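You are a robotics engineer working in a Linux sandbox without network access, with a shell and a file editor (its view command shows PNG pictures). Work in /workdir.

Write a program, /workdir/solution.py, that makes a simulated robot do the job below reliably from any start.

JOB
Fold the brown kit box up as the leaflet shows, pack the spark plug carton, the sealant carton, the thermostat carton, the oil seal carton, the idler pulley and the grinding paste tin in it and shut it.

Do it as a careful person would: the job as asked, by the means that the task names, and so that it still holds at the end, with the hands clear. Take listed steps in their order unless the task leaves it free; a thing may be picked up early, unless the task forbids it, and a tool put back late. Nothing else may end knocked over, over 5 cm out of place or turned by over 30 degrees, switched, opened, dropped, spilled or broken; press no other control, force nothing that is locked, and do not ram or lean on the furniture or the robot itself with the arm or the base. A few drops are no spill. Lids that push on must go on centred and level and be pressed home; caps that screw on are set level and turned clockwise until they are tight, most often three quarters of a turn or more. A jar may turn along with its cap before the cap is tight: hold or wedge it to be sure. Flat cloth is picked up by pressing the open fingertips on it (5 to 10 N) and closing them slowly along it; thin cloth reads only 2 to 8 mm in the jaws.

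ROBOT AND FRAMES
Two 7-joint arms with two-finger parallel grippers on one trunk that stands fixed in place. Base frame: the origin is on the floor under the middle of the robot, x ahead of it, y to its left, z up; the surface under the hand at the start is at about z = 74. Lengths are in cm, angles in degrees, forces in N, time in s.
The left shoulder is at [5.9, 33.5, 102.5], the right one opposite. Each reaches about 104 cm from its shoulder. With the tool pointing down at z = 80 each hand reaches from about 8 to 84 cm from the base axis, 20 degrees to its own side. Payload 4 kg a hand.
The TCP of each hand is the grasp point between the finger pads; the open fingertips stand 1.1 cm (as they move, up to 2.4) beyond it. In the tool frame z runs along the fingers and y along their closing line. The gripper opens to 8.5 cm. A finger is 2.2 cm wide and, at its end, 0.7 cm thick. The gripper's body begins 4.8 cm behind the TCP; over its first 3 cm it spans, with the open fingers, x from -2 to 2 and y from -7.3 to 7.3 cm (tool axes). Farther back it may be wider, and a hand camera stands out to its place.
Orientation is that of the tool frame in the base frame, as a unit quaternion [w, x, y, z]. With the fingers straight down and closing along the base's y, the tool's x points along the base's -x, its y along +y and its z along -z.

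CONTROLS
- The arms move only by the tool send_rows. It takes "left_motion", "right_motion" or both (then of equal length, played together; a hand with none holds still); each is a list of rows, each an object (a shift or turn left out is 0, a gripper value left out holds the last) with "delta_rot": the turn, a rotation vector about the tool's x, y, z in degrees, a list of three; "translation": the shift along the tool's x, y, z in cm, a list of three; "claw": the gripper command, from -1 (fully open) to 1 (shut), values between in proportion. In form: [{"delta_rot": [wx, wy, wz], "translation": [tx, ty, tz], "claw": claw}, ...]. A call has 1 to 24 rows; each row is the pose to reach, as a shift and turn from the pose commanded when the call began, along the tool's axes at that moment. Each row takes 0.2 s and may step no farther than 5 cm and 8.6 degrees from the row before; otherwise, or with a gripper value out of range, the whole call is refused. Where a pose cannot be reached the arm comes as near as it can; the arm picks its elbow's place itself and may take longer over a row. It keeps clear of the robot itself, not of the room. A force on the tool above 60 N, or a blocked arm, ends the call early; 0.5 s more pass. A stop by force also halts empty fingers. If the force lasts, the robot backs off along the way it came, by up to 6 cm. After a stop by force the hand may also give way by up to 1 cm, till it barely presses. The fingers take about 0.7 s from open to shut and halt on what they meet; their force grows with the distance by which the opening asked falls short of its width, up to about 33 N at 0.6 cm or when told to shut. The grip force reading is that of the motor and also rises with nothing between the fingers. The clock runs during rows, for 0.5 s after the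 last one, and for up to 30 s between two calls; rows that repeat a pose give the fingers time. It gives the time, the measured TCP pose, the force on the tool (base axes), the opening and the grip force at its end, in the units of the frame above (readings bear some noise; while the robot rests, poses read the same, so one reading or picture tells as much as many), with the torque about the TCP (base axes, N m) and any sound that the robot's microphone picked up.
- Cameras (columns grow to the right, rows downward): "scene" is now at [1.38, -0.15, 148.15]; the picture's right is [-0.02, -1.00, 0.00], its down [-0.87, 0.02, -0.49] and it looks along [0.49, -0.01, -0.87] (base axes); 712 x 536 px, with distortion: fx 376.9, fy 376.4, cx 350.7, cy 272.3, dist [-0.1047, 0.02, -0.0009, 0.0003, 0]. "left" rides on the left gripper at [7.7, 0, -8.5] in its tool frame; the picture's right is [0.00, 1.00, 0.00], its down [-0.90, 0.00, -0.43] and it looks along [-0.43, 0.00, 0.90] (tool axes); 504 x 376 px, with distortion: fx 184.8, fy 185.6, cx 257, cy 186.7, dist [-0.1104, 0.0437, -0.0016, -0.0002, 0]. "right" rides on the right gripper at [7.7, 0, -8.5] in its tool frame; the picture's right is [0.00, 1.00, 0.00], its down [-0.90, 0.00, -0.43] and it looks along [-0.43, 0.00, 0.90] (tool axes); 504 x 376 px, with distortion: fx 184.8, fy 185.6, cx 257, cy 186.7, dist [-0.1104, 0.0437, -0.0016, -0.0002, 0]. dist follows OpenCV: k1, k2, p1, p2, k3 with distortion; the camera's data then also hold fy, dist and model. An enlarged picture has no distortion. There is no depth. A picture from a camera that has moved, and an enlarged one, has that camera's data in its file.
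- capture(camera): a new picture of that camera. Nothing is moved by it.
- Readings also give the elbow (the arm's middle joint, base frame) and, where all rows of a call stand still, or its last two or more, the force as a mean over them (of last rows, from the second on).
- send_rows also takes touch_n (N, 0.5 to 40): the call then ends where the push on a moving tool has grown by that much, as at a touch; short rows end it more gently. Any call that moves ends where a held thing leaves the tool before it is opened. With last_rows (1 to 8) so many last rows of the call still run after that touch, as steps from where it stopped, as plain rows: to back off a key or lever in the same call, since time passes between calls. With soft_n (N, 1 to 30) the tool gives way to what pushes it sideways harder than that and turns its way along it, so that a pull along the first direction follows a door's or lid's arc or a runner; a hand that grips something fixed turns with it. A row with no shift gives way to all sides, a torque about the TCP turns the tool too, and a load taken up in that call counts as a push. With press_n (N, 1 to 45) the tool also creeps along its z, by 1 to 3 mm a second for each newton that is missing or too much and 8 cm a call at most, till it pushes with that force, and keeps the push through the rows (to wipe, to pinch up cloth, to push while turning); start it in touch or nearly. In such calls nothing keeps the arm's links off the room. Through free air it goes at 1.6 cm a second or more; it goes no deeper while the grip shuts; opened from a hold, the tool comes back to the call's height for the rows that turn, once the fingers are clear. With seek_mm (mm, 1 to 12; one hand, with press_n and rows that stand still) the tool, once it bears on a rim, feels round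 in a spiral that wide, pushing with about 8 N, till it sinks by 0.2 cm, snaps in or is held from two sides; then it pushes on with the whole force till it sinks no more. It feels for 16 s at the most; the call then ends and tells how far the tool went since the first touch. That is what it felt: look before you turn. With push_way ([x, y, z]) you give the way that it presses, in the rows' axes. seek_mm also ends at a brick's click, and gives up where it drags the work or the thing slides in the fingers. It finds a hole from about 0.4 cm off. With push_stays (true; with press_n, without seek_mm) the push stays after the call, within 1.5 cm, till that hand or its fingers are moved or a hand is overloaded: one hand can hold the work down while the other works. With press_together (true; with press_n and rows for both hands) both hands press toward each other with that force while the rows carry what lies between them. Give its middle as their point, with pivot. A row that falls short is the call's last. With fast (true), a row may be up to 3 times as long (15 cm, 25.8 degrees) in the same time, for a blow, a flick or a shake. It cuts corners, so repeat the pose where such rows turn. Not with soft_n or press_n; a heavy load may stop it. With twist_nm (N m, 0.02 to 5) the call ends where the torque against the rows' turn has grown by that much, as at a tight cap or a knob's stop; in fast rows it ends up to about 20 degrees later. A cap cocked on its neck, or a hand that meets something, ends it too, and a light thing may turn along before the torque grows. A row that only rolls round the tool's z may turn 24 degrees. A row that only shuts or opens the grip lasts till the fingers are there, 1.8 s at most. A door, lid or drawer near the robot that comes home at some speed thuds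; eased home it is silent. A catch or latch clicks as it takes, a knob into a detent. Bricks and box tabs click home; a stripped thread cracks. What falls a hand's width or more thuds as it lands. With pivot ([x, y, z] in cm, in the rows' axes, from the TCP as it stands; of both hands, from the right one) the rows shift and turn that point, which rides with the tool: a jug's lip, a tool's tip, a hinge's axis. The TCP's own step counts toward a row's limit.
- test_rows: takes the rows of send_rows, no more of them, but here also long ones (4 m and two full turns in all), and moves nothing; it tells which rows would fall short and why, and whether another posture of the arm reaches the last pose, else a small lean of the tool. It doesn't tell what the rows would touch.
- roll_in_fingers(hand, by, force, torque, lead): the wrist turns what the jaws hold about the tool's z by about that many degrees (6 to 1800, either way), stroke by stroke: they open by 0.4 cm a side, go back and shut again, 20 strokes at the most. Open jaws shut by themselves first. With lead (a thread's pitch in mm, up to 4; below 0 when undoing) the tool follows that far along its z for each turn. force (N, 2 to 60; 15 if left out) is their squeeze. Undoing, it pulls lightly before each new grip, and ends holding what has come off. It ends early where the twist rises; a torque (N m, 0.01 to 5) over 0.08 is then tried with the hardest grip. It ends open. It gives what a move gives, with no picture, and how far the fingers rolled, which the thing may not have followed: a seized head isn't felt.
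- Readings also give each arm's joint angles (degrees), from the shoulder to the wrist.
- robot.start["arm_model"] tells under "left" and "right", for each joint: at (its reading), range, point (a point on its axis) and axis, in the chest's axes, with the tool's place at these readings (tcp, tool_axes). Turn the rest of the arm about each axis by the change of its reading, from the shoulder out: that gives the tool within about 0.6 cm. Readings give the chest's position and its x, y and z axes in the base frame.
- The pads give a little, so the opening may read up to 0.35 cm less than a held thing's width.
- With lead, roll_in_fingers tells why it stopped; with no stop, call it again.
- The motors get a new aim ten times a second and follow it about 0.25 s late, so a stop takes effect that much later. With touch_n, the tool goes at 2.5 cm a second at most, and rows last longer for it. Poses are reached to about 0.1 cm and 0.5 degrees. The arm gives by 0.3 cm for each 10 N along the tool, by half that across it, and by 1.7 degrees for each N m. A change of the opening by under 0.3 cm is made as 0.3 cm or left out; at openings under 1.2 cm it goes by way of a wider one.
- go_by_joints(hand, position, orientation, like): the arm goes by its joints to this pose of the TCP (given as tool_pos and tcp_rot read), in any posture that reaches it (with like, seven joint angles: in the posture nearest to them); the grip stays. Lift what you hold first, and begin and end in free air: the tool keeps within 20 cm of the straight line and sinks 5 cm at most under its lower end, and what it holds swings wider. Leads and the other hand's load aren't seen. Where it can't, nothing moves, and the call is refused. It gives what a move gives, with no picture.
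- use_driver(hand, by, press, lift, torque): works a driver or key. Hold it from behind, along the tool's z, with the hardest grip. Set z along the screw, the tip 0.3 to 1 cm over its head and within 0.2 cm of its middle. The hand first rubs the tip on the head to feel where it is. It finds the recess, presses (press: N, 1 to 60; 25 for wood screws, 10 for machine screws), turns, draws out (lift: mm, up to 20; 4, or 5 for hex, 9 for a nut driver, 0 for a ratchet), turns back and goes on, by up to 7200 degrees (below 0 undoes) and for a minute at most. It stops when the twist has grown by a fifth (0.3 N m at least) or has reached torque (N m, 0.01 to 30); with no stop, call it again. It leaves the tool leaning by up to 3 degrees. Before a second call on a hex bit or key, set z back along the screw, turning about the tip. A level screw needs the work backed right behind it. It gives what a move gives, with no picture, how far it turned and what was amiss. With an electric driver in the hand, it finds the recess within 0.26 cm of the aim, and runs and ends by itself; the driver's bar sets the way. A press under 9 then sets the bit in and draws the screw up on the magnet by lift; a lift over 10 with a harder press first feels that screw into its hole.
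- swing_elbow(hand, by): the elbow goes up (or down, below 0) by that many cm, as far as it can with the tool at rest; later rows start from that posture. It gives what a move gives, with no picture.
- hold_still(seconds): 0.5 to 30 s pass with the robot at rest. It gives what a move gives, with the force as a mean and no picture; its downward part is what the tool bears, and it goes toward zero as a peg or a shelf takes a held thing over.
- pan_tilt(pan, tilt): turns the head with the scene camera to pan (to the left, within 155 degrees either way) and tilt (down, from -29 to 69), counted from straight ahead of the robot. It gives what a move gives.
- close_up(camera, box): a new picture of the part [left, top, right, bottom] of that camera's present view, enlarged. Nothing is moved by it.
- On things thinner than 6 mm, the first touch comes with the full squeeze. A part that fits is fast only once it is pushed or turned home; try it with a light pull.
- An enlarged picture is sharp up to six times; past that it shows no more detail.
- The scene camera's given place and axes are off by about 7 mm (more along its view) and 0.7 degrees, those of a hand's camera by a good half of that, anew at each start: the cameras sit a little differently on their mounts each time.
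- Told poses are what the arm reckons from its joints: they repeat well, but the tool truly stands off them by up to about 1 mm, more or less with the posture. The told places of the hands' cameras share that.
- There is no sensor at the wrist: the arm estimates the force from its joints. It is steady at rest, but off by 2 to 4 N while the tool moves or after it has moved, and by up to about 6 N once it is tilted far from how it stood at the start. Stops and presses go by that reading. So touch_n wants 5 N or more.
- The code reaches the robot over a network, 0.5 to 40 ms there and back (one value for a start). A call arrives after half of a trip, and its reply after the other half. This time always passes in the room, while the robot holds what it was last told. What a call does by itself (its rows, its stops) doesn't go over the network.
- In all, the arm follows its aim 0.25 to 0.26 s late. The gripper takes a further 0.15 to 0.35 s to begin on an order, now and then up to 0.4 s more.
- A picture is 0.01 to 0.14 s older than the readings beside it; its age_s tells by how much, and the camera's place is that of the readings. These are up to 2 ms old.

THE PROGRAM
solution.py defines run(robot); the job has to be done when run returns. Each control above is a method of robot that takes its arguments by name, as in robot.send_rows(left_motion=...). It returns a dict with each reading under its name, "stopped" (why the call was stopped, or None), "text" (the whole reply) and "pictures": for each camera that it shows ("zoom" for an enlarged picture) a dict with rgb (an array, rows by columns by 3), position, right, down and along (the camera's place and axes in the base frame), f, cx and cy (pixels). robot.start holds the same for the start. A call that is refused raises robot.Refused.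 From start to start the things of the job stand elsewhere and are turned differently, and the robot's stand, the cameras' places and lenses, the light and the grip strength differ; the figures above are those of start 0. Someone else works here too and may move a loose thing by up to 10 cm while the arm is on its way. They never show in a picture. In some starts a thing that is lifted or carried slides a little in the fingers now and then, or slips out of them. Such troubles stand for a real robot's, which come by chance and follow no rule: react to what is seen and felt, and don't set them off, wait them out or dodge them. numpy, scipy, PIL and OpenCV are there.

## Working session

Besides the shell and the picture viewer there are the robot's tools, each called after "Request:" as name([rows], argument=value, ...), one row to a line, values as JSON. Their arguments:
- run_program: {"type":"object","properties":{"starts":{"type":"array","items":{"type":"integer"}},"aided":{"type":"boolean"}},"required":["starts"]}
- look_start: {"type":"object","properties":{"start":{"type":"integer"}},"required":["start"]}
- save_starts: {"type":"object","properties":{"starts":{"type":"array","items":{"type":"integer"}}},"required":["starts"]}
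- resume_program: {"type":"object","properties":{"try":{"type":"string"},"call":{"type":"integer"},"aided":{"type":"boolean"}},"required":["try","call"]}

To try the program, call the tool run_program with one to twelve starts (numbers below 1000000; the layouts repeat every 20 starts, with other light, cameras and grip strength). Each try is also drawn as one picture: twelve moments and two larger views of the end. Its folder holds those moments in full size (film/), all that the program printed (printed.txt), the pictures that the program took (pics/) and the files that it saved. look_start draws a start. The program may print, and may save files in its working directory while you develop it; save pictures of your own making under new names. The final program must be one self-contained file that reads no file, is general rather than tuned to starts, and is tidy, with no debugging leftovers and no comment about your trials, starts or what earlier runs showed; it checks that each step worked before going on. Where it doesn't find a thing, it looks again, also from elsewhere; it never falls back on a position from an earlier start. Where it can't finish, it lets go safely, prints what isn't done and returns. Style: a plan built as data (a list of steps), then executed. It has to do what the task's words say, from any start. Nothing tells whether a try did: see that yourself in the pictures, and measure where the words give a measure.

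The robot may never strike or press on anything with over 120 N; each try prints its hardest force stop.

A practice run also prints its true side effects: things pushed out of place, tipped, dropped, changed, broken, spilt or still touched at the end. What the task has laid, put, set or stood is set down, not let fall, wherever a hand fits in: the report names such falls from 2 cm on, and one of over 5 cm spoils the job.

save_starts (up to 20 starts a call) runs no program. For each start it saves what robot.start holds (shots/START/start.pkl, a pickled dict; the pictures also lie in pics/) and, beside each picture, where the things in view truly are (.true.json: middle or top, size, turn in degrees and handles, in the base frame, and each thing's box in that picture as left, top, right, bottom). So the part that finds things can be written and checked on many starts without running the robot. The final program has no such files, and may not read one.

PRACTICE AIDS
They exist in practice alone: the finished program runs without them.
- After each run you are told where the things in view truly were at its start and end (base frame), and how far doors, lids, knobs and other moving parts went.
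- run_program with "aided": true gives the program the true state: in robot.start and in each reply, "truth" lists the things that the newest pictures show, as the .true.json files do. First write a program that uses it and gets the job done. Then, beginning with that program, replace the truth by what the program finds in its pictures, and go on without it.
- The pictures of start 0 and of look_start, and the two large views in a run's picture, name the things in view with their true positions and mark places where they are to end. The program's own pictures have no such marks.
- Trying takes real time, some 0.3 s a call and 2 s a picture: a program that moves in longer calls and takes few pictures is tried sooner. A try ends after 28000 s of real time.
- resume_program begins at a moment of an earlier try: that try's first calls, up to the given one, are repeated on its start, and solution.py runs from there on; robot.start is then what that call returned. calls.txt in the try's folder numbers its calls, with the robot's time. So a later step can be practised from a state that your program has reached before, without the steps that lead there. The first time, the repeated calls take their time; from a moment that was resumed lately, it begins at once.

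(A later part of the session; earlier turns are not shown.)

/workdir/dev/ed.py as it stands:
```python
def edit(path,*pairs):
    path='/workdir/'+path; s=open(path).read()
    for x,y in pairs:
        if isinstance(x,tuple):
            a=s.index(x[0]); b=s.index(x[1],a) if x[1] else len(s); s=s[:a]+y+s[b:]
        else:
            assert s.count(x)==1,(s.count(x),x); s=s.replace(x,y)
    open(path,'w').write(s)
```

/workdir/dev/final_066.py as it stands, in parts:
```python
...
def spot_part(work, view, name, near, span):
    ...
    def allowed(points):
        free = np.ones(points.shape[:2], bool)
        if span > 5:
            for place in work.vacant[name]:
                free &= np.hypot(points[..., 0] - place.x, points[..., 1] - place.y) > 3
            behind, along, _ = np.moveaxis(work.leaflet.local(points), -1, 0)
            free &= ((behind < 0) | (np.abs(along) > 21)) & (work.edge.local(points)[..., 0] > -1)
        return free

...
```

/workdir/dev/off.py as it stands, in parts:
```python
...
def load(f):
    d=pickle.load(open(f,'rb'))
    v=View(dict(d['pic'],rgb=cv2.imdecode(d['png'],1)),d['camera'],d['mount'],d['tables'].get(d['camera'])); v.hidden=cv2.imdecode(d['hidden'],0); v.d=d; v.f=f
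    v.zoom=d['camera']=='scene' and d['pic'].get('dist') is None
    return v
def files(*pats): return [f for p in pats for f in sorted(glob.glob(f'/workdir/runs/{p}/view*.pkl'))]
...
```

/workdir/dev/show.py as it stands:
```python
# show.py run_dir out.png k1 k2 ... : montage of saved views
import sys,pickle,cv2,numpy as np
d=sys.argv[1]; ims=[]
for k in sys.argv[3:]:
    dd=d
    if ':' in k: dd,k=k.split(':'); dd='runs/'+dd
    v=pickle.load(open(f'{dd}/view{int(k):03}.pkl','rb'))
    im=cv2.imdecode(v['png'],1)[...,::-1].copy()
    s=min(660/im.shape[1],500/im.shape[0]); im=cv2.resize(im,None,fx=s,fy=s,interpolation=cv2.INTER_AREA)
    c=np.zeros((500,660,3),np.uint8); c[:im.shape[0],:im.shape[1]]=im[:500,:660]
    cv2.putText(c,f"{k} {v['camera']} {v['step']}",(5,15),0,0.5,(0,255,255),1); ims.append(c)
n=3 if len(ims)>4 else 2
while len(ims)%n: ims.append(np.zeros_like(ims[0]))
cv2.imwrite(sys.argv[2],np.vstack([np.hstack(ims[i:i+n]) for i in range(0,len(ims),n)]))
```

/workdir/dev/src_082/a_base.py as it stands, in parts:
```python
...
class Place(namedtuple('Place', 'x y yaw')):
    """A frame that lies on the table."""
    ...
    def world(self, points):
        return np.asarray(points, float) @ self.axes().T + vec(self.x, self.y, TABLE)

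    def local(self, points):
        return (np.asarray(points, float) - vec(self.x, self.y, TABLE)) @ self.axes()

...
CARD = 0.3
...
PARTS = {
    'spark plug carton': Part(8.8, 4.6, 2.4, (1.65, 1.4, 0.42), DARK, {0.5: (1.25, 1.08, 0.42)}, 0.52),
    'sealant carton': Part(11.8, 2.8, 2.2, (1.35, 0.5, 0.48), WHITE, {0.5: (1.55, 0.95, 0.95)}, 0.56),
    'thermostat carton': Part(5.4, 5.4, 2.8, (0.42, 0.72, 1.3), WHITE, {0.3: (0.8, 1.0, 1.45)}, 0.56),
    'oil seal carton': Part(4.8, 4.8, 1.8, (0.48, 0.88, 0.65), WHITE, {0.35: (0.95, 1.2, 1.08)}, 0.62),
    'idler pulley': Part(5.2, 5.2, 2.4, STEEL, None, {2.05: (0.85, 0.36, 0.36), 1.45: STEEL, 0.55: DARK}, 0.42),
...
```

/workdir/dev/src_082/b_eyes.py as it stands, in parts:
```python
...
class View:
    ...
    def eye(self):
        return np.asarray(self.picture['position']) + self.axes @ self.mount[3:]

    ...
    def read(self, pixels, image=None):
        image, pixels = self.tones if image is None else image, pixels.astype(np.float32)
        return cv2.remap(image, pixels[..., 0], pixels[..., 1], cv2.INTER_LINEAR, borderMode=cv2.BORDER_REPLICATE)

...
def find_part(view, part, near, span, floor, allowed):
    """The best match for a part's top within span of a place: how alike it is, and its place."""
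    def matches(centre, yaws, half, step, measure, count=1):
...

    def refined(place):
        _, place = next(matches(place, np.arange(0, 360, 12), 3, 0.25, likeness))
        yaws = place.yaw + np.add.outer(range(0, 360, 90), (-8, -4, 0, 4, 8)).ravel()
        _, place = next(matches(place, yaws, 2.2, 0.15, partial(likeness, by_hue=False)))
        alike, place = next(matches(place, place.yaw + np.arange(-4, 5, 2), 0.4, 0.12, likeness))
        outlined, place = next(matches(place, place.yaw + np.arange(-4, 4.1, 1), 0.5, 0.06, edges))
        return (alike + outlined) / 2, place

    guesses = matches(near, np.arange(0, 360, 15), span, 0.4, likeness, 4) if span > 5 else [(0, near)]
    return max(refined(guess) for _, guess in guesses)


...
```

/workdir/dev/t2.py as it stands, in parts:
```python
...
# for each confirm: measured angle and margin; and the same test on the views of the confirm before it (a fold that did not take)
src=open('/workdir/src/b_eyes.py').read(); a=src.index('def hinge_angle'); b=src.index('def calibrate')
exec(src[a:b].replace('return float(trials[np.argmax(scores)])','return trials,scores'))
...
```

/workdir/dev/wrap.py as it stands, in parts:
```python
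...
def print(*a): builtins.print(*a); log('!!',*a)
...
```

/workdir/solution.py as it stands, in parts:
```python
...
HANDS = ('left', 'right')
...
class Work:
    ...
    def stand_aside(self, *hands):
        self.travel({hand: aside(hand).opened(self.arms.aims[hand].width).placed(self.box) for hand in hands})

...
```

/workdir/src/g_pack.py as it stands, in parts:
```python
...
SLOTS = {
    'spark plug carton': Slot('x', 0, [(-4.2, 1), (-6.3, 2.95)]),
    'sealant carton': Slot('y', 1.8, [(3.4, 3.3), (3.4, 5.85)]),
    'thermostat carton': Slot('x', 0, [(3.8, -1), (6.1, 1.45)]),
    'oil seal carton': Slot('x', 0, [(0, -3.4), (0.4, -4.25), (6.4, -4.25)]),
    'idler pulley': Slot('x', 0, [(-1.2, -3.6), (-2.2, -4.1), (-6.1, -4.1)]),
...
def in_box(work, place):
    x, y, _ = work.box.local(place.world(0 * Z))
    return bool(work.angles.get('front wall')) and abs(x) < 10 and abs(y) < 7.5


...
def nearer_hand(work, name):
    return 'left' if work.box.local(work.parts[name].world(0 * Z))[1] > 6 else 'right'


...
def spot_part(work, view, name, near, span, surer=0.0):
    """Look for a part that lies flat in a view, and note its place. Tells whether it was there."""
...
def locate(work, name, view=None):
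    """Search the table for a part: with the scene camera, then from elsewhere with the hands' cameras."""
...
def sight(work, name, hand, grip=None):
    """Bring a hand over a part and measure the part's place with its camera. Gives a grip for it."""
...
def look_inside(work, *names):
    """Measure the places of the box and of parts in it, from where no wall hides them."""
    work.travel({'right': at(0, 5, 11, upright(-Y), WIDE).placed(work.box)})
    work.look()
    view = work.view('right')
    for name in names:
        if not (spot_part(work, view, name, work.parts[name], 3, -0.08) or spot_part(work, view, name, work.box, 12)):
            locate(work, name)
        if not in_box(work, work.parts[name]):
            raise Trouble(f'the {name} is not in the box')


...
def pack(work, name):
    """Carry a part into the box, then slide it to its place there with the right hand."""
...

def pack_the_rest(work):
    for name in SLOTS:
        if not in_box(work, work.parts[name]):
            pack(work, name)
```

```bash
cd /workdir; cat dev/wrap.py; python3 dev/show.py runs/091_start199 /tmp/a.png 85 84 83 82; grep -n "25\|check" runs/091_start199/log.txt | head -20
```

```text
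# ======================= development wrapper
import pickle, builtins, base64, time as _time
np.set_printoptions(precision=2, suppress=True, linewidth=220)
_log=open('log.txt','w'); _jl=open('joints.txt','w'); _st={'n':0,'truth':{},'k':0,'step':''}
def log(*a): _log.write(' '.join(str(np.round(x,2)) if isinstance(x,(float,np.floating)) else str(x) for x in a)+'\n'); _log.flush()
def print(*a): builtins.print(*a); log('!!',*a)
TN={'near wall':'left side','far wall':'right side','near wing':'left lid wing','far wing':'right lid wing','flap':'lid flap'}
def tname(n): return 'brown kit box '+TN.get(n,n.replace('near','left').replace('far','right'))
def tangles(): return {n:_st['truth'][tname(n)]['now'] for n in PANELS if tname(n) in _st['truth']}
def short(): return ' '.join(f"{''.join(w[0] for w in n.split()) if ' ' in n and 'wing' not in n else n.replace('near ','n').replace('far ','f') if 'wing' in n else n}={v:.0f}" if n!='front wall' else f'FW={v:.0f}' for n,v in tangles().items() if abs(v)>1.5 and n in _st['seen'])
def tbox():
    b=_st['truth'].get('brown kit box')
    if not b: return None
    ys=[]
    for n in('near wall','far wall','front wall','back wall'):
        t=_st['truth'].get(tname(n))
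        if t and n in _st['seen']: ys.append(b['yaw']+wrapped(heading(t['axis'])-b['yaw'],90))
    return Place(*b['centre'][:2],float(np.mean(ys+[b['yaw']])))
_call=Arms.call
def _c(self,control,**k):
    r=_call(self,control,**k); _st['n']+=1
    if r.get('truth'):
        _st['truth'].update({t['name']:t for t in r['truth']}); names={t['name'] for t in r['truth']}; _st['seen']={n for n in PANELS if tname(n) in names}; _st['names']=names
    h=re.findall(r'heard:.*',r['text'])
    if control=='send_rows' and (OPT.get('verbose') and any(v in _st['step'] for v in OPT['verbose']) or r['stopped'] or h):
        w=_st['work']; B=w.box or Place(0,0,0)
        log('   ',_st['n'],f"{r['clock']:.0f}s",short() if _st['truth'] else '',*[f"|{x[0]} tip{B.local(self.measured(x).tip()).round(1)} F{(self.force(x)@B.axes()).round()} w{self.measured(x).width:.2f}" for x in HANDS if x+'_motion' in k],*h,(r['stopped'] or '')[:90])
    if control=='send_rows' and r.get('truth'):
        for name,x,_ in [_st['work'].held]*bool(_st['work'].held):
            t=[t for t in r['truth'] if t['name']==name]; P=self.measured(x)
            if t and x+'_motion' in k: log('      held',_st['n'],((t[0]['centre']-P.tip())@P.axes).round(1),'yaw',round(wrapped(t[0]['yaw']-heading(P.axes[:,0]),90)),'tilt',t[0]['tilt'],f'w{P.width:.2f}',self.force(x).round())
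    if control in('send_rows','go_by_joints'):
        _jl.write(f"{_st['n']} {_st['step'][-16:]} "+' | '.join(f"{np.round(r[x+'_joint angles']).astype(int)} tip{self.measured(x).tip().round().astype(int)} att{attitude(x,self.measured(x).axes).round().astype(int)}" if x+'_motion' in k or k.get('hand')==x else '' for x in HANDS)+'\n'); _jl.flush()
    if control=='send_rows' and re.search('short|reach',r['text']): log('    TEXT',[l for l in r['text'].split('\n') if re.search('short|reach',l)],self.now['left_joint angles'],self.now['right_joint angles'])
    if control=='send_rows':
        for x in HANDS:
            q=np.abs(r[x+'_joint angles']); m=(vec(175,126,175,145,175,117,175)-q); _st['jm']=min(_st.get('jm',(99,'')),(round(m.min()),f'{x[0]}{m.argmin()+1}'))
            _st['fm']=max(_st.get('fm',0),np.linalg.norm(r[x+'_ft_force']))
    return r
Arms.call=_c
_view=Work.view
def _v(self,camera,around=None):
    v=_view(self,camera,around); _st['k']+=1; v.k=_st['k']
    if OPT.get('save',1):
        pic={k:x for k,x in v.picture.items() if k!='rgb'}
        pickle.dump(dict(pic=pic,png=cv2.imencode('.png',np.asarray(v.picture['rgb']))[1],hidden=cv2.imencode('.png',v.hidden)[1],camera=camera,mount=v.mount,step=_st['step'],box=self.box and tuple(self.box),angles=dict(self.angles),loose=set(self.loose),
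          parts={k:tuple(p) for k,p in self.parts.items()},tables=self.tables,tbox=_st['truth'] and tbox() and tuple(tbox()),tangles=tangles(),truth={k:t for k,t in _st['truth'].items() if k in _st.get('names',())},edge=self.edge and tuple(self.edge),leaflet=self.leaflet and tuple(self.leaflet),n=_st['n']),open(f'view{v.k:03}.pkl','wb'))
    return v
Work.view=_v
_fit=fit_box
def fit_box(*a,**k):
    r=_fit(*a,**k); _st['agree']=r[1]; return r
def moved():
    for n in PARTS:
        t=_st['truth'].get(n)
        if t:
            old=_st.setdefault('pp',{}).get(n); _st['pp'][n]=t['centre']
            if old and n not in _st['step'] and not in_box(_st['work'],Place(*t['centre'][:2],0)) and np.linalg.norm(np.subtract(old,t['centre']))>0.7: log('    MOVED',n,old,t['centre'])
_look=Work.look
def _l(self):
    before=self.box; v=_look(self); t=_st['truth'] and tbox()
    log('    look',v.k,f"agree {_st['agree']:.2f} moved",vec(*self.box)-before,*(['err',vec(*self.box)-t] if t else []))
    if OPT.get('true_box'): self.box=t
    moved()
    return v
Work.look=_l
_hinge=hinge_angle
def hinge_angle(views,place,before,after,name):
    m=_hinge(views,place,before,after,name); t=tangles().get(name)
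    log('    hinge',_st['k']-1,name,'true',t,'seen',m,'|',short() if t is not None else '')
    return t if OPT.get('true_hinges') else m
_spot=spot_part
def spot_part(work,view,name,near,span,*a):
    t=_st['truth'].get(name); ok=None
    if not OPT.get('true_parts'): ok=_spot(work,view,name,near,span,*a)
    else:
        if t: work.parts[name]=Place(*t['centre'][:2],t['yaw'])
        ok=bool(t)
    p=work.parts.get(name); B=work.box
    log('    part',view.k,name[:7],ok,f"score {_st.get('score',0):.2f}",*(['at',(B.local(p.world(0*Z))[:2] if in_box(work,p) else vec(p.x,p.y)).round(1)] if p else []),*(['err',vec(p.x-t['centre'][0],p.y-t['centre'][1],wrapped(p.yaw-t['yaw'],90) if PARTS[name].band else 0).round(1),f"z{t['centre'][2]-74:.1f} tilt",t['tilt']] if t and p else []))
    return ok
_fp=find_part
def find_part(*a,**k):
    r=_fp(*a,**k); _st['score']=r[0] if a[1].marks else max(r[0],_st['score']); return r
_sp=spot_patch
def spot_patch(work,view,name,span):
    r=_sp(work,view,name,span); t=_st['truth'].get(name); p=work.parts[name]
    log('    patch',view.k,name[:7],r and np.round(r,1),'at',work.box.local(p.world(0*Z))[:2].round(1),*(['err',vec(p.x-t['centre'][0],p.y-t['centre'][1]).round(1),f"z{t['centre'][2]-74:.1f} tilt",t['tilt']] if t else [])); return r
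_take=take
def take(work,name,hand,grip,*a):
    if a: log('    grip',np.round(grip,1))
    return _take(work,name,hand,grip,*a)
_send=Arms.send
def _s(self,rows,options):
    w=_st['work']
    for name,hand,_ in [w.held]*bool(w.held):
        ys=OPT.get('slip',{}).get(name[:3])
        if ys and hand in rows and len(rows[hand])>5 and not options:
            y=[w.box.local(p.tip())[1] for p in rows[hand]]; k=int(np.argmin(np.abs(np.array(y)-ys[0])))
            if abs(y[k]-ys[0])<3:
                log('    INJECT',name,w.box.local(rows[hand][k].tip())); ys.pop(0)
                rows={hand:[p.opened(PARTS[name].width+1.2) if k<=i<k+3 else p for i,p in enumerate((rows[hand][:k+2]+rows[hand][k+1:k+2]*3)[:24])]}
                _send(self,rows,options); return 'the held thing left the tool (injected)'
    return _send(self,rows,options)
Arms.send=_s
def _pack_state(w):
    d={k:v for k,v in w.__dict__.items() if k not in('arms','overview','parts','held','vacant')}
    d={k:(('Place',tuple(v)) if isinstance(v,Place) else v) for k,v in d.items()}
    o=w.overview
    return dict(d=d,parts={k:tuple(p) for k,p in w.parts.items()},aims={h:tuple(p) for h,p in w.arms.aims.items()},leaflet=w.arms.leaflet and tuple(w.arms.leaflet),truth=_st['truth'],
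       overview=o and (dict(o.picture,rgb=None),cv2.imencode('.jpg',np.asarray(o.picture['rgb']))[1],o.mount))
def run(robot):
    work=Work(robot); _st['work']=work; first=0; _st['seen']=set(PANELS)
    if robot.start.get('truth'): _st['truth'].update({t['name']:t for t in robot.start['truth']})
    if STATE:
        first,n,s=pickle.loads(base64.b64decode(STATE)); _st['n']=n
        for k,v in s['d'].items(): setattr(work,k,Place(*v[1]) if isinstance(v,tuple) and v[:1]==('Place',) else v)
        work.parts={k:Place(*p) for k,p in s['parts'].items()}; work.arms.aims={h:Pose(*p) for h,p in s['aims'].items()}; work.arms.leaflet=s['leaflet'] and Block(*s['leaflet'])
        if s['overview']: work.overview=View(dict(s['overview'][0],rgb=cv2.imdecode(s['overview'][1],1)),'scene',s['overview'][2])
        if robot.start.get('truth'): _st['truth']={**s['truth'],**_st['truth']}
    for number,step in enumerate(PLAN):
        if number<first or number in OPT.get('skip',()): continue
        if number>OPT.get('last',99): break
        pickle.dump((number,_st['n'],_pack_state(work)),open(f'state{number:02}.pkl','wb')); _st['step']=step.name; _st.pop('jm',0); _st.pop('fm',0)
        log(f"#{number} {step.name} call {_st['n']} t={work.arms.now['clock']:.0f}")
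        ok=attempt(work,step)
        if step.skill is find_blank and work.box: log('    mounts',*[v.round(2) for v in work.mounts.values()],*(['err',vec(*work.box)-tbox()] if _st['truth'] else []))
        if step.skill is choose_station: log('    box',vec(*work.box),'edge',vec(*work.edge),'leaflet',vec(*work.leaflet),'station',vec(*work.station),work.first_side)
        if _st.get('jm',(99,))[0]<8 or _st.get('fm',0)>40: log('    joint margin',_st.get('jm'),'force',_st.get('fm'))
        if not ok:
            print('Not done:', step.name); return
    log('END',work.arms.now['clock'],short() if _st['truth'] else '')
    if 'extra' in globals(): extra(work)
14:    box [ 54.23 -25.75   6.88] edge [ 37.03 -26.95   0.  ] leaflet [ 76.33 -29.7    1.5 ] station [ 51. -15.   3.] 1
19:      held 25 [-1.7  0.  -0.2] yaw 0 tilt 0 w2.81 [-0.  0. -1.]
49:    look 25 agree 0.94 moved [ 0.   -0.   -0.01] err [ 0.02 -0.04 -0.22]
53:    look 28 agree 0.91 moved [ 0.02  0.01 -0.  ] err [ 0.12 -0.03 -0.25]
62:    109 254s FW=90 wt=11 iw=127 nbe=88 fw=86 ffe=90 fbe=88 |r tip[ 4.5 -7.2  3.8] F[-0. -1.  2.] w2.24 stopped in row 8 (right hand): the held thing left the tool; the commanded pose is now the
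70:    125 282s nbe=88 fw=89 fbe=88 |r tip[ 0.1 16.5  0.6] F[-7. -4. 26.] w0.00 
139:      held 225 [-0.1 -0.  -0.4] yaw 0 tilt 0 w5.41 [2. 2. 2.]
159:      held 254 [-0.2 -0.1  0.5] yaw 0 tilt 0 w6.19 [1. 1. 2.]
160:      held 255 [-0.2 -0.   0.3] yaw 0 tilt 0 w4.73 [0. 1. 4.]
161:      held 256 [-0.3 -0.1  0.3] yaw 0 tilt 0 w4.73 [-3.  1.  1.]
162:      held 257 [-0.3 -0.1  5.5] yaw 0 tilt 0 w5.59 [0. 1. 0.]
191:#25 see that all is packed call 297 t=596
```

View /tmp/a.png

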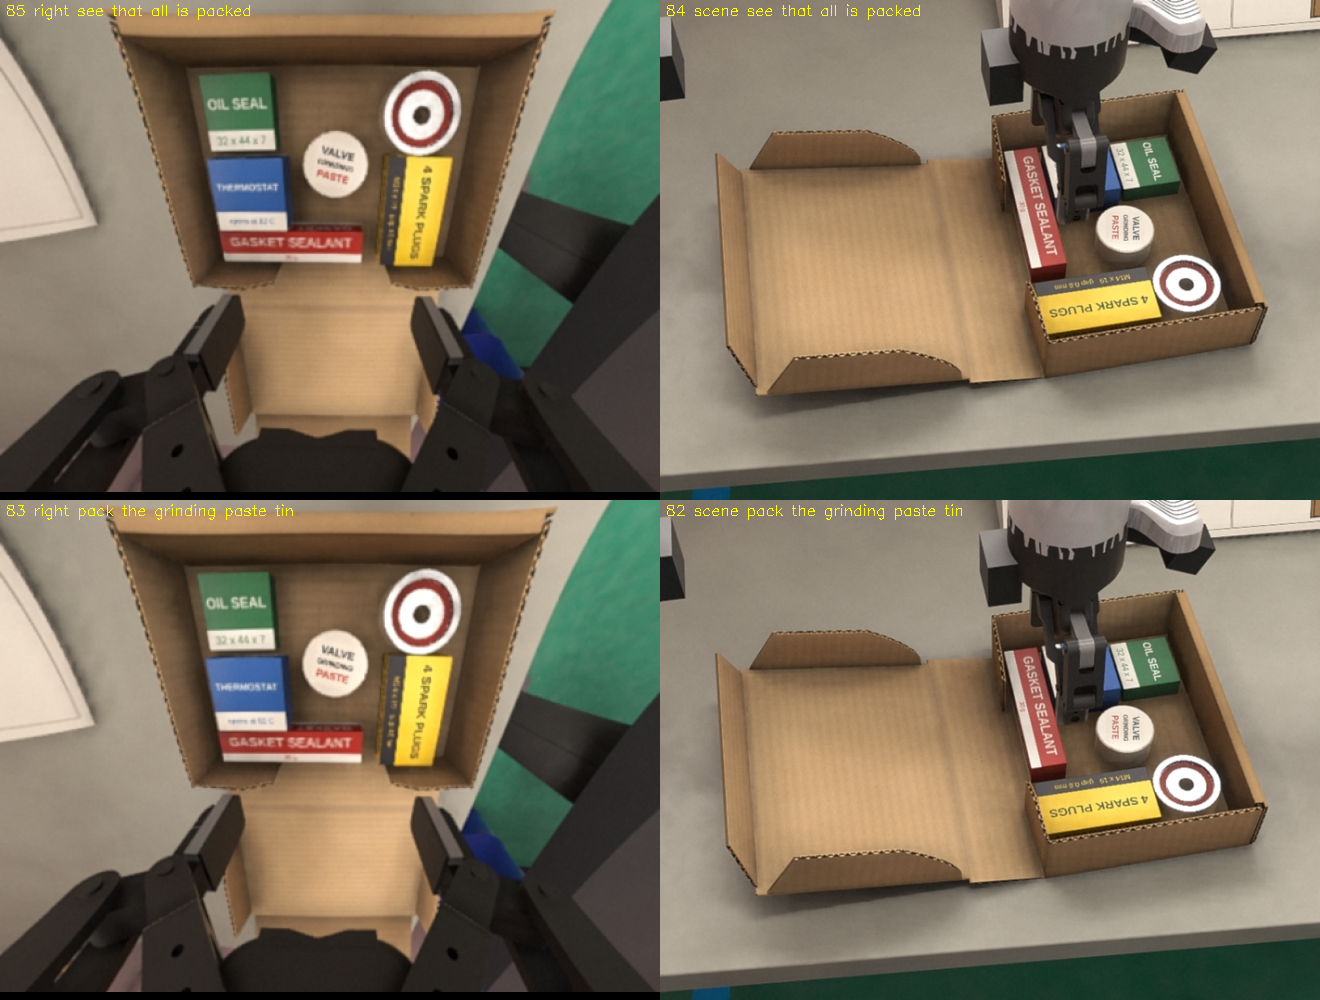

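```bash
cd /workdir; grep -h "part .* at" runs/091_*/log.txt | awk '{print}' | python3 -c "
import sys,re,collections
d=collections.defaultdict(list)
for l in sys.stdin:
    m=re.match(r'\s+part (\d+) (.{7}) (\w+) score ([\d.]+) at \[(.*?)\] err \[(.*?)\]',l)
    if not m: continue
    at=list(map(float,m[5].split())); err=list(map(float,m[6].split()))
    if abs(at[0])<10 and abs(at[1])<8: d[m[2]].append((float(m[4]),m[3],at,err))
for k,v in d.items():
    print(k,len(v))
    for r in sorted(v)[:8]: print('   ',r)
    print('  worst err',sorted(v,key=lambda r:-max(abs(r[3][0]),abs(r[3][1])))[:4])
"; sed -n 191,215p runs/091_start199/log.txt | cut -c1-200
```

```text
spark p 36
    (0.67, 'True', [-6.3, 3.1], [0.1, 0.2, 0.0])
    (0.67, 'True', [-6.2, 3.1], [-0.0, 0.4, 0.0])
    (0.68, 'True', [-6.3, 3.1], [-0.0, 0.2, 0.0])
    (0.69, 'True', [-6.6, 3.1], [-0.2, 0.2, 0.0])
    (0.69, 'True', [-6.4, 3.1], [-0.2, 0.1, 0.0])
    (0.69, 'True', [-6.4, 3.1], [-0.1, 0.0, 0.0])
    (0.69, 'True', [-6.4, 3.1], [-0.1, 0.1, 0.0])
    (0.69, 'True', [-6.3, 3.1], [0.0, 0.2, 0.0])
  worst err [(0.67, 'True', [-6.2, 3.1], [-0.0, 0.4, 0.0]), (0.72, 'True', [-6.1, 3.0], [0.3, 0.2, 1.0]), (0.7, 'True', [-6.2, 3.0], [0.2, 0.3, 0.0]), (0.72, 'True', [-4.2, 1.2], [0.1, 0.3, -1.0])]
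sealant 38
    (0.54, 'True', [2.8, 5.9], [-0.6, -0.1, 1.0])
    (0.55, 'True', [3.2, 5.9], [-0.0, 0.2, 1.0])
    (0.56, 'True', [3.3, 6.0], [0.1, 0.1, 2.0])
    (0.57, 'True', [3.4, 5.9], [-0.0, 0.1, 0.0])
    (0.58, 'True', [3.2, 5.9], [-0.0, 0.1, 2.0])
    (0.58, 'True', [3.5, 5.8], [0.0, -0.0, 1.0])
    (0.59, 'True', [3.2, 6.0], [-0.2, 0.2, 1.0])
    (0.59, 'True', [3.3, 5.9], [-0.1, 0.1, 1.0])
  worst err [(0.54, 'True', [2.8, 5.9], [-0.6, -0.1, 1.0]), (0.74, 'True', [3.7, 3.4], [0.3, 0.1, 1.0]), (0.74, 'True', [3.4, 3.4], [0.2, 0.1, 0.0]), (0.71, 'True', [3.4, 5.9], [0.2, 0.2, 0.0])]
thermos 35
    (0.68, 'True', [6.2, 1.5], [0.1, 0.1, 0.0])
    (0.68, 'True', [6.2, 1.5], [0.2, 0.3, 1.0])
    (0.69, 'True', [6.0, 1.3], [-0.1, -0.2, 0.0])
    (0.69, 'True', [6.0, 1.3], [-0.1, -0.2, 0.0])
    (0.69, 'True', [6.2, 1.5], [0.2, 0.1, 0.0])
    (0.69, 'True', [6.3, 1.5], [0.2, 0.3, 0.0])
    (0.7, 'True', [6.1, 1.4], [-0.1, 0.0, 0.0])
    (0.7, 'True', [6.1, 1.4], [-0.0, -0.0, 0.0])
  worst err [(0.71, 'True', [6.3, 1.5], [0.3, 0.3, 1.0]), (0.68, 'True', [6.2, 1.5], [0.2, 0.3, 1.0]), (0.69, 'True', [6.3, 1.5], [0.2, 0.3, 0.0]), (0.76, 'True', [6.2, 1.5], [0.1, 0.2, 0.0])]
oil sea 35
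    (0.58, 'True', [6.5, -4.2], [-0.0, 0.1, 2.0])
    (0.59, 'True', [6.5, -4.2], [0.0, 0.0, 2.0])
    (0.62, 'True', [6.3, -4.2], [-0.1, 0.0, 0.0])
    (0.62, 'True', [6.3, -4.2], [-0.1, 0.0, 1.0])
    (0.62, 'True', [6.6, -4.2], [0.2, 0.1, 0.0])
    (0.62, 'True', [6.6, -4.1], [0.2, 0.2, 0.0])
    (0.64, 'True', [6.5, -4.3], [0.2, -0.0, 0.0])
    (0.64, 'True', [6.5, -4.3], [0.2, -0.0, 1.0])
  worst err [(0.69, 'True', [6.6, -4.3], [0.3, 0.2, 1.0]), (0.69, 'True', [6.5, -4.2], [0.3, 0.3, 1.0]), (0.65, 'True', [6.5, -4.3], [0.1, -0.3, 1.0]), (0.71, 'True', [6.6, -4.2], [0.1, 0.2, 0.0])]
idler p 35
    (0.79, 'True', [-6.2, -4.2], [-0.1, 0.0, 0.0])
    (0.79, 'True', [-6.0, -4.1], [0.0, 0.0, 0.0])
    (0.8, 'True', [-6.2, -4.2], [-0.1, 0.0, 0.0])
    (0.8, 'True', [-6.1, -4.1], [-0.0, -0.0, 0.0])
    (0.8, 'True', [-6.0, -4.1], [0.0, 0.0, 0.0])
    (0.8, 'True', [-6.0, -4.1], [0.0, 0.2, 0.0])
    (0.8, 'True', [-6.0, -4.1], [0.0, 0.2, 0.0])
    (0.8, 'True', [-5.9, -4.2], [0.1, -0.1, 0.0])
  worst err [(0.81, 'True', [-5.8, -4.2], [0.3, 0.0, 0.0]), (0.8, 'True', [-5.9, -4.2], [0.2, -0.0, 0.0]), (0.8, 'True', [-5.9, -4.2], [0.2, -0.0, 0.0]), (0.85, 'True', [-1.0, -3.5], [0.2, 0.2, 0.0])]
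grindin 23
    (0.82, 'True', [0.2, -0.4], [0.2, 0.2, 0.0])
    (0.83, 'True', [0.1, -0.4], [0.2, 0.2, 0.0])
    (0.84, 'True', [-0.3, -0.8], [0.0, -0.2, 0.0])
    (0.84, 'True', [-0.0, -0.5], [0.2, 0.1, 0.0])
    (0.84, 'True', [-0.0, -0.4], [0.2, 0.2, 0.0])
    (0.85, 'True', [-0.2, -0.5], [0.1, 0.0, 0.0])
    (0.86, 'True', [-0.5, -0.6], [-0.1, -0.0, 0.0])
    (0.86, 'True', [-0.2, -0.6], [0.1, 0.1, 0.0])
  worst err [(0.88, 'True', [-0.4, -0.4], [-0.0, 0.2, 0.0]), (0.88, 'True', [-0.3, -0.4], [0.0, 0.2, 0.0]), (0.84, 'True', [-0.0, -0.5], [0.2, 0.1, 0.0]), (0.84, 'True', [-0.0, -0.4], [0.2, 0.2, 0.0])]
#25 see that all is packed call 297 t=596
    look 84 agree 1.00 moved [-0.    0.   -0.01] err [ 0.09 -0.1  -0.5 ]
    part 85 spark p True score 0.69 at [-6.4  3.1] err [-0.1  0.   0. ] z1.5 tilt 0
    part 85 sealant True score 0.49 at [56.4 -7. ] err [-0.2  1.8  1. ] z1.4 tilt 0
!! see that all is packed: the sealant carton is not in the box
    part 86 sealant True score 0.70 at [3.4 5.9] err [0. 0. 0.] z1.4 tilt 0
    look 87 agree 1.00 moved [-0.   -0.02 -0.03] err [ 0.08 -0.12 -0.51]
      held 309 [-3.5 -0.  -0.3] yaw 0 tilt 0 w4.21 [-0.  1. -0.]
      held 310 [-3.5 -0.  -0.4] yaw 0 tilt 0 w2.91 [-0.  0. -0.]
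      held 311 [-3.4  0.  -0.4] yaw 0 tilt 6 w2.91 [2. 0. 0.]
    312 620s FW=90 wt=82 iw=98 bw=11 nw=89 nbe=87 fw=89 fbe=88 |l tip[-0.   3.2  3.5] F[-0.  1. -2.] w2.81 stopped in row 4 (left hand): the force on the tool changed by as much as was asked; the c
      held 312 [-3.5 -0.  -0.7] yaw 0 tilt 6 w2.81 [-0.  1. -2.]
!! see that all is packed: stopped in row 4 (left hand): the force on the tool changed by as much as was asked; the commanded pose now lies on the row's line, as far along as the tool got
    part 88 sealant True score 0.66 at [3.4 6. ] err [ 0.1 -0.1  1. ] z1.4 tilt 0
    part 89 sealant True score 0.78 at [3.4 5.8] err [ 0.  -0.2 -1. ] z1.4 tilt 0
    patch 89 sealant [ 2.1 11.7] at [3.4 5.4] err [ 0.  -0.6] z1.4 tilt 0
    grip [180.    0.    0.    1.8   1.6   2.9]
      held 327 [-1.9  0.6  0.9] yaw 1 tilt 0 w5.72 [-1. -0.  1.]
      held 328 [-1.9  0.1  0.6] yaw 1 tilt 0 w2.81 [-1. -0.  0.]
      held 329 [-2.   0.1  0.5] yaw 1 tilt 0 w2.81 [-1.  0. -0.]
    330 661s FW=90 wt=82 iw=98 nw=89 nfe=90 fw=89 ffe=90 |r tip[  4.1 -23.6   1.7] F[-1. -0.  2.] w2.81 stopped in row 8 (right hand): the force on the tool changed by as much as was asked; the 
      held 330 [-1.9  0.1  0.6] yaw 1 tilt 0 w2.81 [-1. -0.  2.]
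      held 331 [-1.9  0.2  5.8] yaw 1 tilt 0 w4.29 [ 0.  1. -2.]
    part 91 sealant True score 0.75 at [ 61.9 -37.9] err [ 0. -0.  0.] z1.1 tilt 0
    part 92 sealant True score 0.85 at [ 62. -38.] err [ 0.1 -0.1  0. ] z1.1 tilt 0
```

```bash
cd /workdir; python3 - <<'E'
import sys; sys.path.insert(0,'dev')
from ed import edit
edit('src/b_eyes.py',
("""    def refined(place):
        _, place = next(matches(place, np.arange(0, 360, 12), 3, 0.25, likeness))
        yaws = place.yaw + np.add.outer(range(0, 360, 90), (-8, -4, 0, 4, 8)).ravel()
        _, place = next(matches(place, yaws, 2.2, 0.15, partial(likeness, by_hue=False)))
        alike,""","""    def roughly(place):
        _, place = next(matches(place, np.arange(0, 360, 12), 3, 0.25, likeness))
        yaws = place.yaw + np.add.outer(range(0, 360, 90), (-8, -4, 0, 4, 8)).ravel()
        return next(matches(place, yaws, 2.2, 0.15, partial(likeness, by_hue=False)))[1]

    def exactly(place):
        alike,"""),
("""    guesses = matches(near, np.arange(0, 360, 15), span, 0.4, likeness, 4) if span > 5 else [(0, near)]
    return max(refined(guess) for _, guess in guesses)
""","""    if span <= 5:
        return max(exactly(near), exactly(roughly(near)))
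    return max(exactly(roughly(guess)) for _, guess in matches(near, np.arange(0, 360, 15), span, 0.4, likeness, 4))
"""))
E
cat > /tmp/t.py <<'E'
exec(open('/workdir/dev/off.py').read())
from multiprocessing import Pool
def job(f):
    d=pickle.load(open(f,'rb'))
    if d['camera']!='right' or not ('pack' in d['step']): return []
    v=load(f); B=Place(*d['box'])
    e=B.local(v.eye())
    if abs(e[0])>1 or abs(e[1]+2.7)>1: return []
    out=[]
    for name,slot in SLOTS.items():
        t=d['truth'].get(name)
        goal=B.world((*slot.track[-1],0))
        there=t and np.hypot(*(np.array(t['centre'][:2])-goal[:2]))<1.0
        inb=t and np.all(np.abs(B.local(t['centre'])[:2])<[10,8])
        if there: near=Place(*d['parts'][name])
        elif inb: continue
        else: near=Place(*goal[:2],B.yaw+(90 if name.startswith('spark') else 0))
        s,p=find_part(v,PARTS[name],near,3,CARD,lambda p:True)
        out.append((name,bool(there),round(s,2),f[14:],there and np.round([p.x-t['centre'][0],p.y-t['centre'][1]],1).tolist()))
    return out
with Pool(8) as P: R=sum(P.map(job,files('091_*')),[])
for name in SLOTS:
    a=sorted(r[2:] for r in R if r[0]==name and r[1]); b=sorted((r[2:] for r in R if r[0]==name and not r[1]),reverse=True)
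    print(name,len(a),len(b)); print('  there',a[:3]); print('  worst',sorted(a,key=lambda r:-max(map(abs,r[2])))[:3]); print('  absent',b[:3])
E
nproc; time OMP_NUM_THREADS=1 python3 /tmp/t.py
```

```text
2
spark plug carton 132 0
  there [(0.67, '091_start189/view083.pkl', [0.0, 0.2]), (0.67, '091_start189/view087.pkl', [0.0, 0.2]), (0.67, '091_start189/view089.pkl', [0.1, 0.2])]
  worst [(0.67, '091_start301/view085.pkl', [0.0, 0.4]), (0.68, '091_start301/view087.pkl', [0.0, 0.4]), (0.7, '091_start301/view061.pkl', [0.1, 0.4])]
  absent []
sealant carton 108 24
  there [(0.51, '091_start199/view067.pkl', [-0.1, -0.1]), (0.51, '091_start199/view071.pkl', [0.1, -0.1]), (0.51, '091_start199/view077.pkl', [0.2, -0.1])]
  worst [(0.59, '091_start194/view101.pkl', [-0.3, -0.0]), (0.62, '091_start301/view075.pkl', [0.3, 0.2]), (0.62, '091_start301/view081.pkl', [0.3, 0.2])]
  absent [(0.26, '091_start191/view051.pkl', np.False_), (0.25, '091_start191/view053.pkl', np.False_), (0.25, '091_start190/view055.pkl', np.False_)]
thermostat carton 84 48
  there [(0.68, '091_start192/view083.pkl', [0.3, 0.3]), (0.68, '091_start192/view085.pkl', [0.2, 0.3]), (0.68, '091_start198/view085.pkl', [0.1, 0.1])]
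  worst [(0.68, '091_start192/view083.pkl', [0.3, 0.3]), (0.68, '091_start192/view085.pkl', [0.2, 0.3]), (0.69, '091_start192/view073.pkl', [0.2, 0.3])]
  absent [(0.26, '091_start198/view061.pkl', np.False_), (0.25, '091_start197/view063.pkl', np.False_), (0.25, '091_start192/view059.pkl', np.False_)]
oil seal carton 60 72
  there [(0.58, '091_start300/view081.pkl', [0.0, 0.1]), (0.58, '091_start300/view083.pkl', [-0.0, 0.1]), (0.59, '091_start300/view071.pkl', [0.0, 0.0])]
  worst [(0.64, '091_start199/view079.pkl', [0.2, -0.3]), (0.65, '091_start199/view073.pkl', [0.1, -0.3]), (0.66, '091_start199/view077.pkl', [0.1, -0.3])]
  absent [(0.52, '091_start194/view067.pkl', np.False_), (0.51, '091_start300/view065.pkl', np.False_), (0.51, '091_start191/view063.pkl', np.False_)]
idler pulley 36 96
  there [(0.79, '091_start189/view083.pkl', [0.0, 0.0]), (0.79, '091_start193/view084.pkl', [0.1, -0.0]), (0.79, '091_start301/view085.pkl', [0.0, 0.2])]
  worst [(0.81, '091_start192/view079.pkl', [0.3, 0.1]), (0.81, '091_start192/view083.pkl', [0.3, 0.0]), (0.79, '091_start301/view085.pkl', [0.0, 0.2])]
  absent [(0.13, '091_start301/view073.pkl', np.False_), (0.12, '091_start198/view053.pkl', np.False_), (0.12, '091_start197/view075.pkl', np.False_)]
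grinding paste tin 24 120
  there [(0.82, '091_start301/view085.pkl', [0.2, 0.2]), (0.83, '091_start301/view087.pkl', [0.2, 0.2]), (0.84, '091_start192/view083.pkl', [0.2, 0.1])]
  worst [(0.82, '091_start301/view085.pkl', [0.2, 0.2]), (0.83, '091_start301/view087.pkl', [0.2, 0.2]), (0.84, '091_start192/view083.pkl', [0.2, 0.1])]
  absent [(0.43, '091_start191/view071.pkl', np.False_), (0.42, '091_start300/view077.pkl', np.False_), (0.42, '091_start191/view059.pkl', np.False_)]
real	3m37.506s
user	6m40.789s
sys	0m26.171s
```

```bash
cd /workdir; for d in runs/07[5-9]* runs/08[02]* runs/091*; do awk -v d=$d '/^#/{s=$0} /MOVED/{print d, s, $0}' $d/log.txt; done | cut -c1-190 | head -40; ls runs/091_start199 | grep -v "view\|state"
```

```text
runs/075_start152 #5 raise the first side wall call 30 t=69     MOVED idler pulley [27.6, -22.5, 75.2] [31.9, -42.9, 75.2]
runs/075_start153 #5 raise the first side wall call 30 t=79     MOVED spark plug carton [33.9, 20.4, 75.2] [34.0, 23.9, 75.2]
runs/075_start157 #5 raise the first side wall call 34 t=85     MOVED spark plug carton [57.5, 33.7, 75.2] [61.5, 36.8, 75.2]
runs/075_start157 #14 roll the front wall over the ears call 106 t=242     MOVED thermostat carton [54.4, -34.4, 75.4] [64.1, -35.6, 75.4]
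runs/075_start158 #5 raise the first side wall call 30 t=81     MOVED spark plug carton [66.8, 23.4, 75.2] [67.0, 24.9, 75.2]
runs/075_start161 #5 raise the first side wall call 41 t=103     MOVED spark plug carton [35.4, 26.9, 75.2] [34.0, 30.9, 75.2]
runs/075_start161 #5 raise the first side wall call 41 t=103     MOVED sealant carton [59.8, 19.9, 75.1] [61.9, 23.0, 75.1]
runs/075_start163 #5 raise the first side wall call 42 t=99     MOVED spark plug carton [51.0, 21.3, 75.2] [70.0, 20.0, 75.2]
runs/080_start164 #5 raise the first side wall call 54 t=112     MOVED thermostat carton [37.0, -36.9, 75.4] [38.0, -40.0, 75.4]
runs/080_start164 #5 raise the first side wall call 54 t=112     MOVED grinding paste tin [41.6, 8.5, 75.2] [37.0, 21.9, 75.2]
runs/080_start164 #8 move the blank call 79 t=169     MOVED idler pulley [57.4, -42.1, 75.2] [58.9, -42.9, 75.2]
runs/080_start169 #5 raise the first side wall call 30 t=83     MOVED spark plug carton [50.8, 20.8, 75.2] [40.0, 27.0, 75.2]
runs/080_start170 #5 raise the first side wall call 30 t=73     MOVED spark plug carton [34.7, 29.8, 75.2] [35.1, 31.0, 75.2]
runs/080_start172 #5 raise the first side wall call 30 t=69     MOVED idler pulley [27.6, -22.5, 75.2] [32.0, -42.8, 75.2]
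runs/080_start173 #5 raise the first side wall call 30 t=74     MOVED spark plug carton [33.9, 20.4, 75.2] [33.8, 24.1, 75.2]
runs/080_start173 #14 roll the front wall over the ears call 98 t=221     MOVED oil seal carton [46.7, -33.0, 74.9] [46.6, -41.1, 74.9]
runs/080_start174 #5 raise the first side wall call 30 t=83     MOVED spark plug carton [46.2, 29.4, 75.2] [58.1, 32.0, 75.2]
runs/080_start176 #17 fold the flap call 131 t=308     MOVED spark plug carton [50.0, 26.3, 75.2] [54.7, 34.3, 75.2]
runs/080_start177 #5 raise the first side wall call 34 t=86     MOVED spark plug carton [57.5, 33.7, 75.2] [62.0, 35.9, 75.2]
runs/082_start178 #5 raise the first side wall call 30 t=73     MOVED spark plug carton [66.8, 23.4, 75.2] [67.0, 25.0, 75.2]
runs/082_start179 #5 raise the first side wall call 30 t=86     MOVED sealant carton [58.5, 17.2, 75.1] [59.1, 26.1, 75.1]
runs/082_start181 #5 raise the first side wall call 41 t=106     MOVED spark plug carton [35.4, 26.9, 75.2] [32.9, 31.0, 75.2]
runs/082_start181 #5 raise the first side wall call 41 t=106     MOVED sealant carton [59.8, 19.9, 75.1] [63.9, 24.0, 75.1]
runs/082_start183 #5 raise the first side wall call 30 t=77     MOVED spark plug carton [51.0, 21.3, 75.2] [70.9, 19.0, 75.2]
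runs/082_start184 #5 raise the first side wall call 41 t=108     MOVED thermostat carton [37.0, -36.9, 75.4] [38.0, -40.0, 75.4]
runs/082_start184 #5 raise the first side wall call 41 t=108     MOVED grinding paste tin [41.6, 8.5, 75.2] [37.0, 21.9, 75.2]
runs/082_start184 #8 move the blank call 66 t=163     MOVED idler pulley [57.4, -42.1, 75.2] [59.0, -42.9, 75.2]
runs/091_start189 #5 raise the first side wall call 30 t=79     MOVED spark plug carton [50.8, 20.8, 75.2] [40.1, 27.0, 75.2]
runs/091_start190 #5 raise the first side wall call 30 t=72     MOVED spark plug carton [34.7, 29.8, 75.2] [35.1, 30.9, 75.2]
runs/091_start191 #15 fold the back wall up call 109 t=246     MOVED spark plug carton [46.3, 27.3, 75.2] [46.6, 25.8, 75.2]
runs/091_start192 #5 raise the first side wall call 30 t=72     MOVED idler pulley [27.6, -22.5, 75.2] [31.9, -43.0, 75.2]
runs/091_start193 #5 raise the first side wall call 30 t=72     MOVED spark plug carton [33.9, 20.3, 75.2] [33.1, 21.8, 75.2]
runs/091_start193 #14 roll the front wall over the ears call 98 t=220     MOVED oil seal carton [46.7, -33.0, 74.9] [49.0, -41.9, 74.9]
runs/091_start194 #5 raise the first side wall call 30 t=75     MOVED spark plug carton [46.2, 29.4, 75.2] [64.0, 31.1, 75.2]
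runs/091_start197 #5 raise the first side wall call 34 t=84     MOVED spark plug carton [57.5, 33.7, 75.2] [62.1, 36.0, 75.2]
runs/091_start198 #5 raise the first side wall call 30 t=70     MOVED spark plug carton [66.8, 23.4, 75.2] [67.0, 25.0, 75.2]
runs/091_start199 #5 raise the first side wall call 30 t=75     MOVED sealant carton [58.5, 17.2, 75.1] [59.1, 26.1, 75.1]
runs/091_start199 #25 see that all is packed call 297 t=596     MOVED sealant carton [56.6, -8.8, 75.4] [61.9, -37.9, 75.1]
runs/091_start301 #5 raise the first side wall call 41 t=102     MOVED spark plug carton [35.4, 26.9, 75.2] [34.0, 31.0, 75.2]
runs/091_start301 #5 raise the first side wall call 41 t=102     MOVED sealant carton [59.8, 19.9, 75.1] [61.9, 23.0, 75.1]
calls.txt
film
film.png
joints.txt
log.txt
pics
printed.txt
solution.py
```

```bash
cd /workdir; python3 - <<'E'
import sys; sys.path.insert(0,'dev')
from ed import edit
edit('src/b_eyes.py',
("""    if span <= 5:
        return max(exactly(near), exactly(roughly(near)))
    return max(exactly(roughly(guess)) for _, guess in matches(near, np.arange(0, 360, 15), span, 0.4, likeness, 4))
""","""    if span > 5:
        return max(exactly(roughly(guess)) for _, guess in matches(near, np.arange(0, 360, 15), span, 0.4, likeness, 4))
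    return max(exactly(near), exactly(roughly(near))) if span else exactly(near)
"""))
edit('src/g_pack.py',
("""        if not (spot_part(work, view, name, work.parts[name], 3, -0.08) or spot_part(work, view, name, work.box, 12)):
            locate(work, name)
""","""        # Close neighbours spoil the likeness, so less of it will do where the part is known to lie.
        searches = ((work.parts[name], 3, -0.05), (work.box, 12), (work.parts[name], 0, -0.17))
        if not any(spot_part(work, view, name, *search) for search in searches):
            locate(work, name)
"""),
("""def pack_the_rest(work):
    for name in SLOTS:
        if not in_box(work, work.parts[name]):
            pack(work, name)""","""def pack_the_rest(work):
    \"\"\"Look closely at each part that seems not to be in the box, and pack it if that is so.\"\"\"
    for name in SLOTS:
        if not in_box(work, work.parts[name]):
            sight(work, name, nearer_hand(work, name))
            work.stand_aside(*HANDS)
        if not in_box(work, work.parts[name]):
            pack(work, name)"""))
E
python3 dev/mk.py final; awk 'length>120{print FILENAME": "FNR": "length}' src/*.py; python3 -m pyflakes solution.py 2>&1 | head
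```

```text
src/f_fold.py: 144: 123
src/f_fold.py: 246: 123
src/g_right.py: 23: 126
python3.13: No module named pyflakes
```

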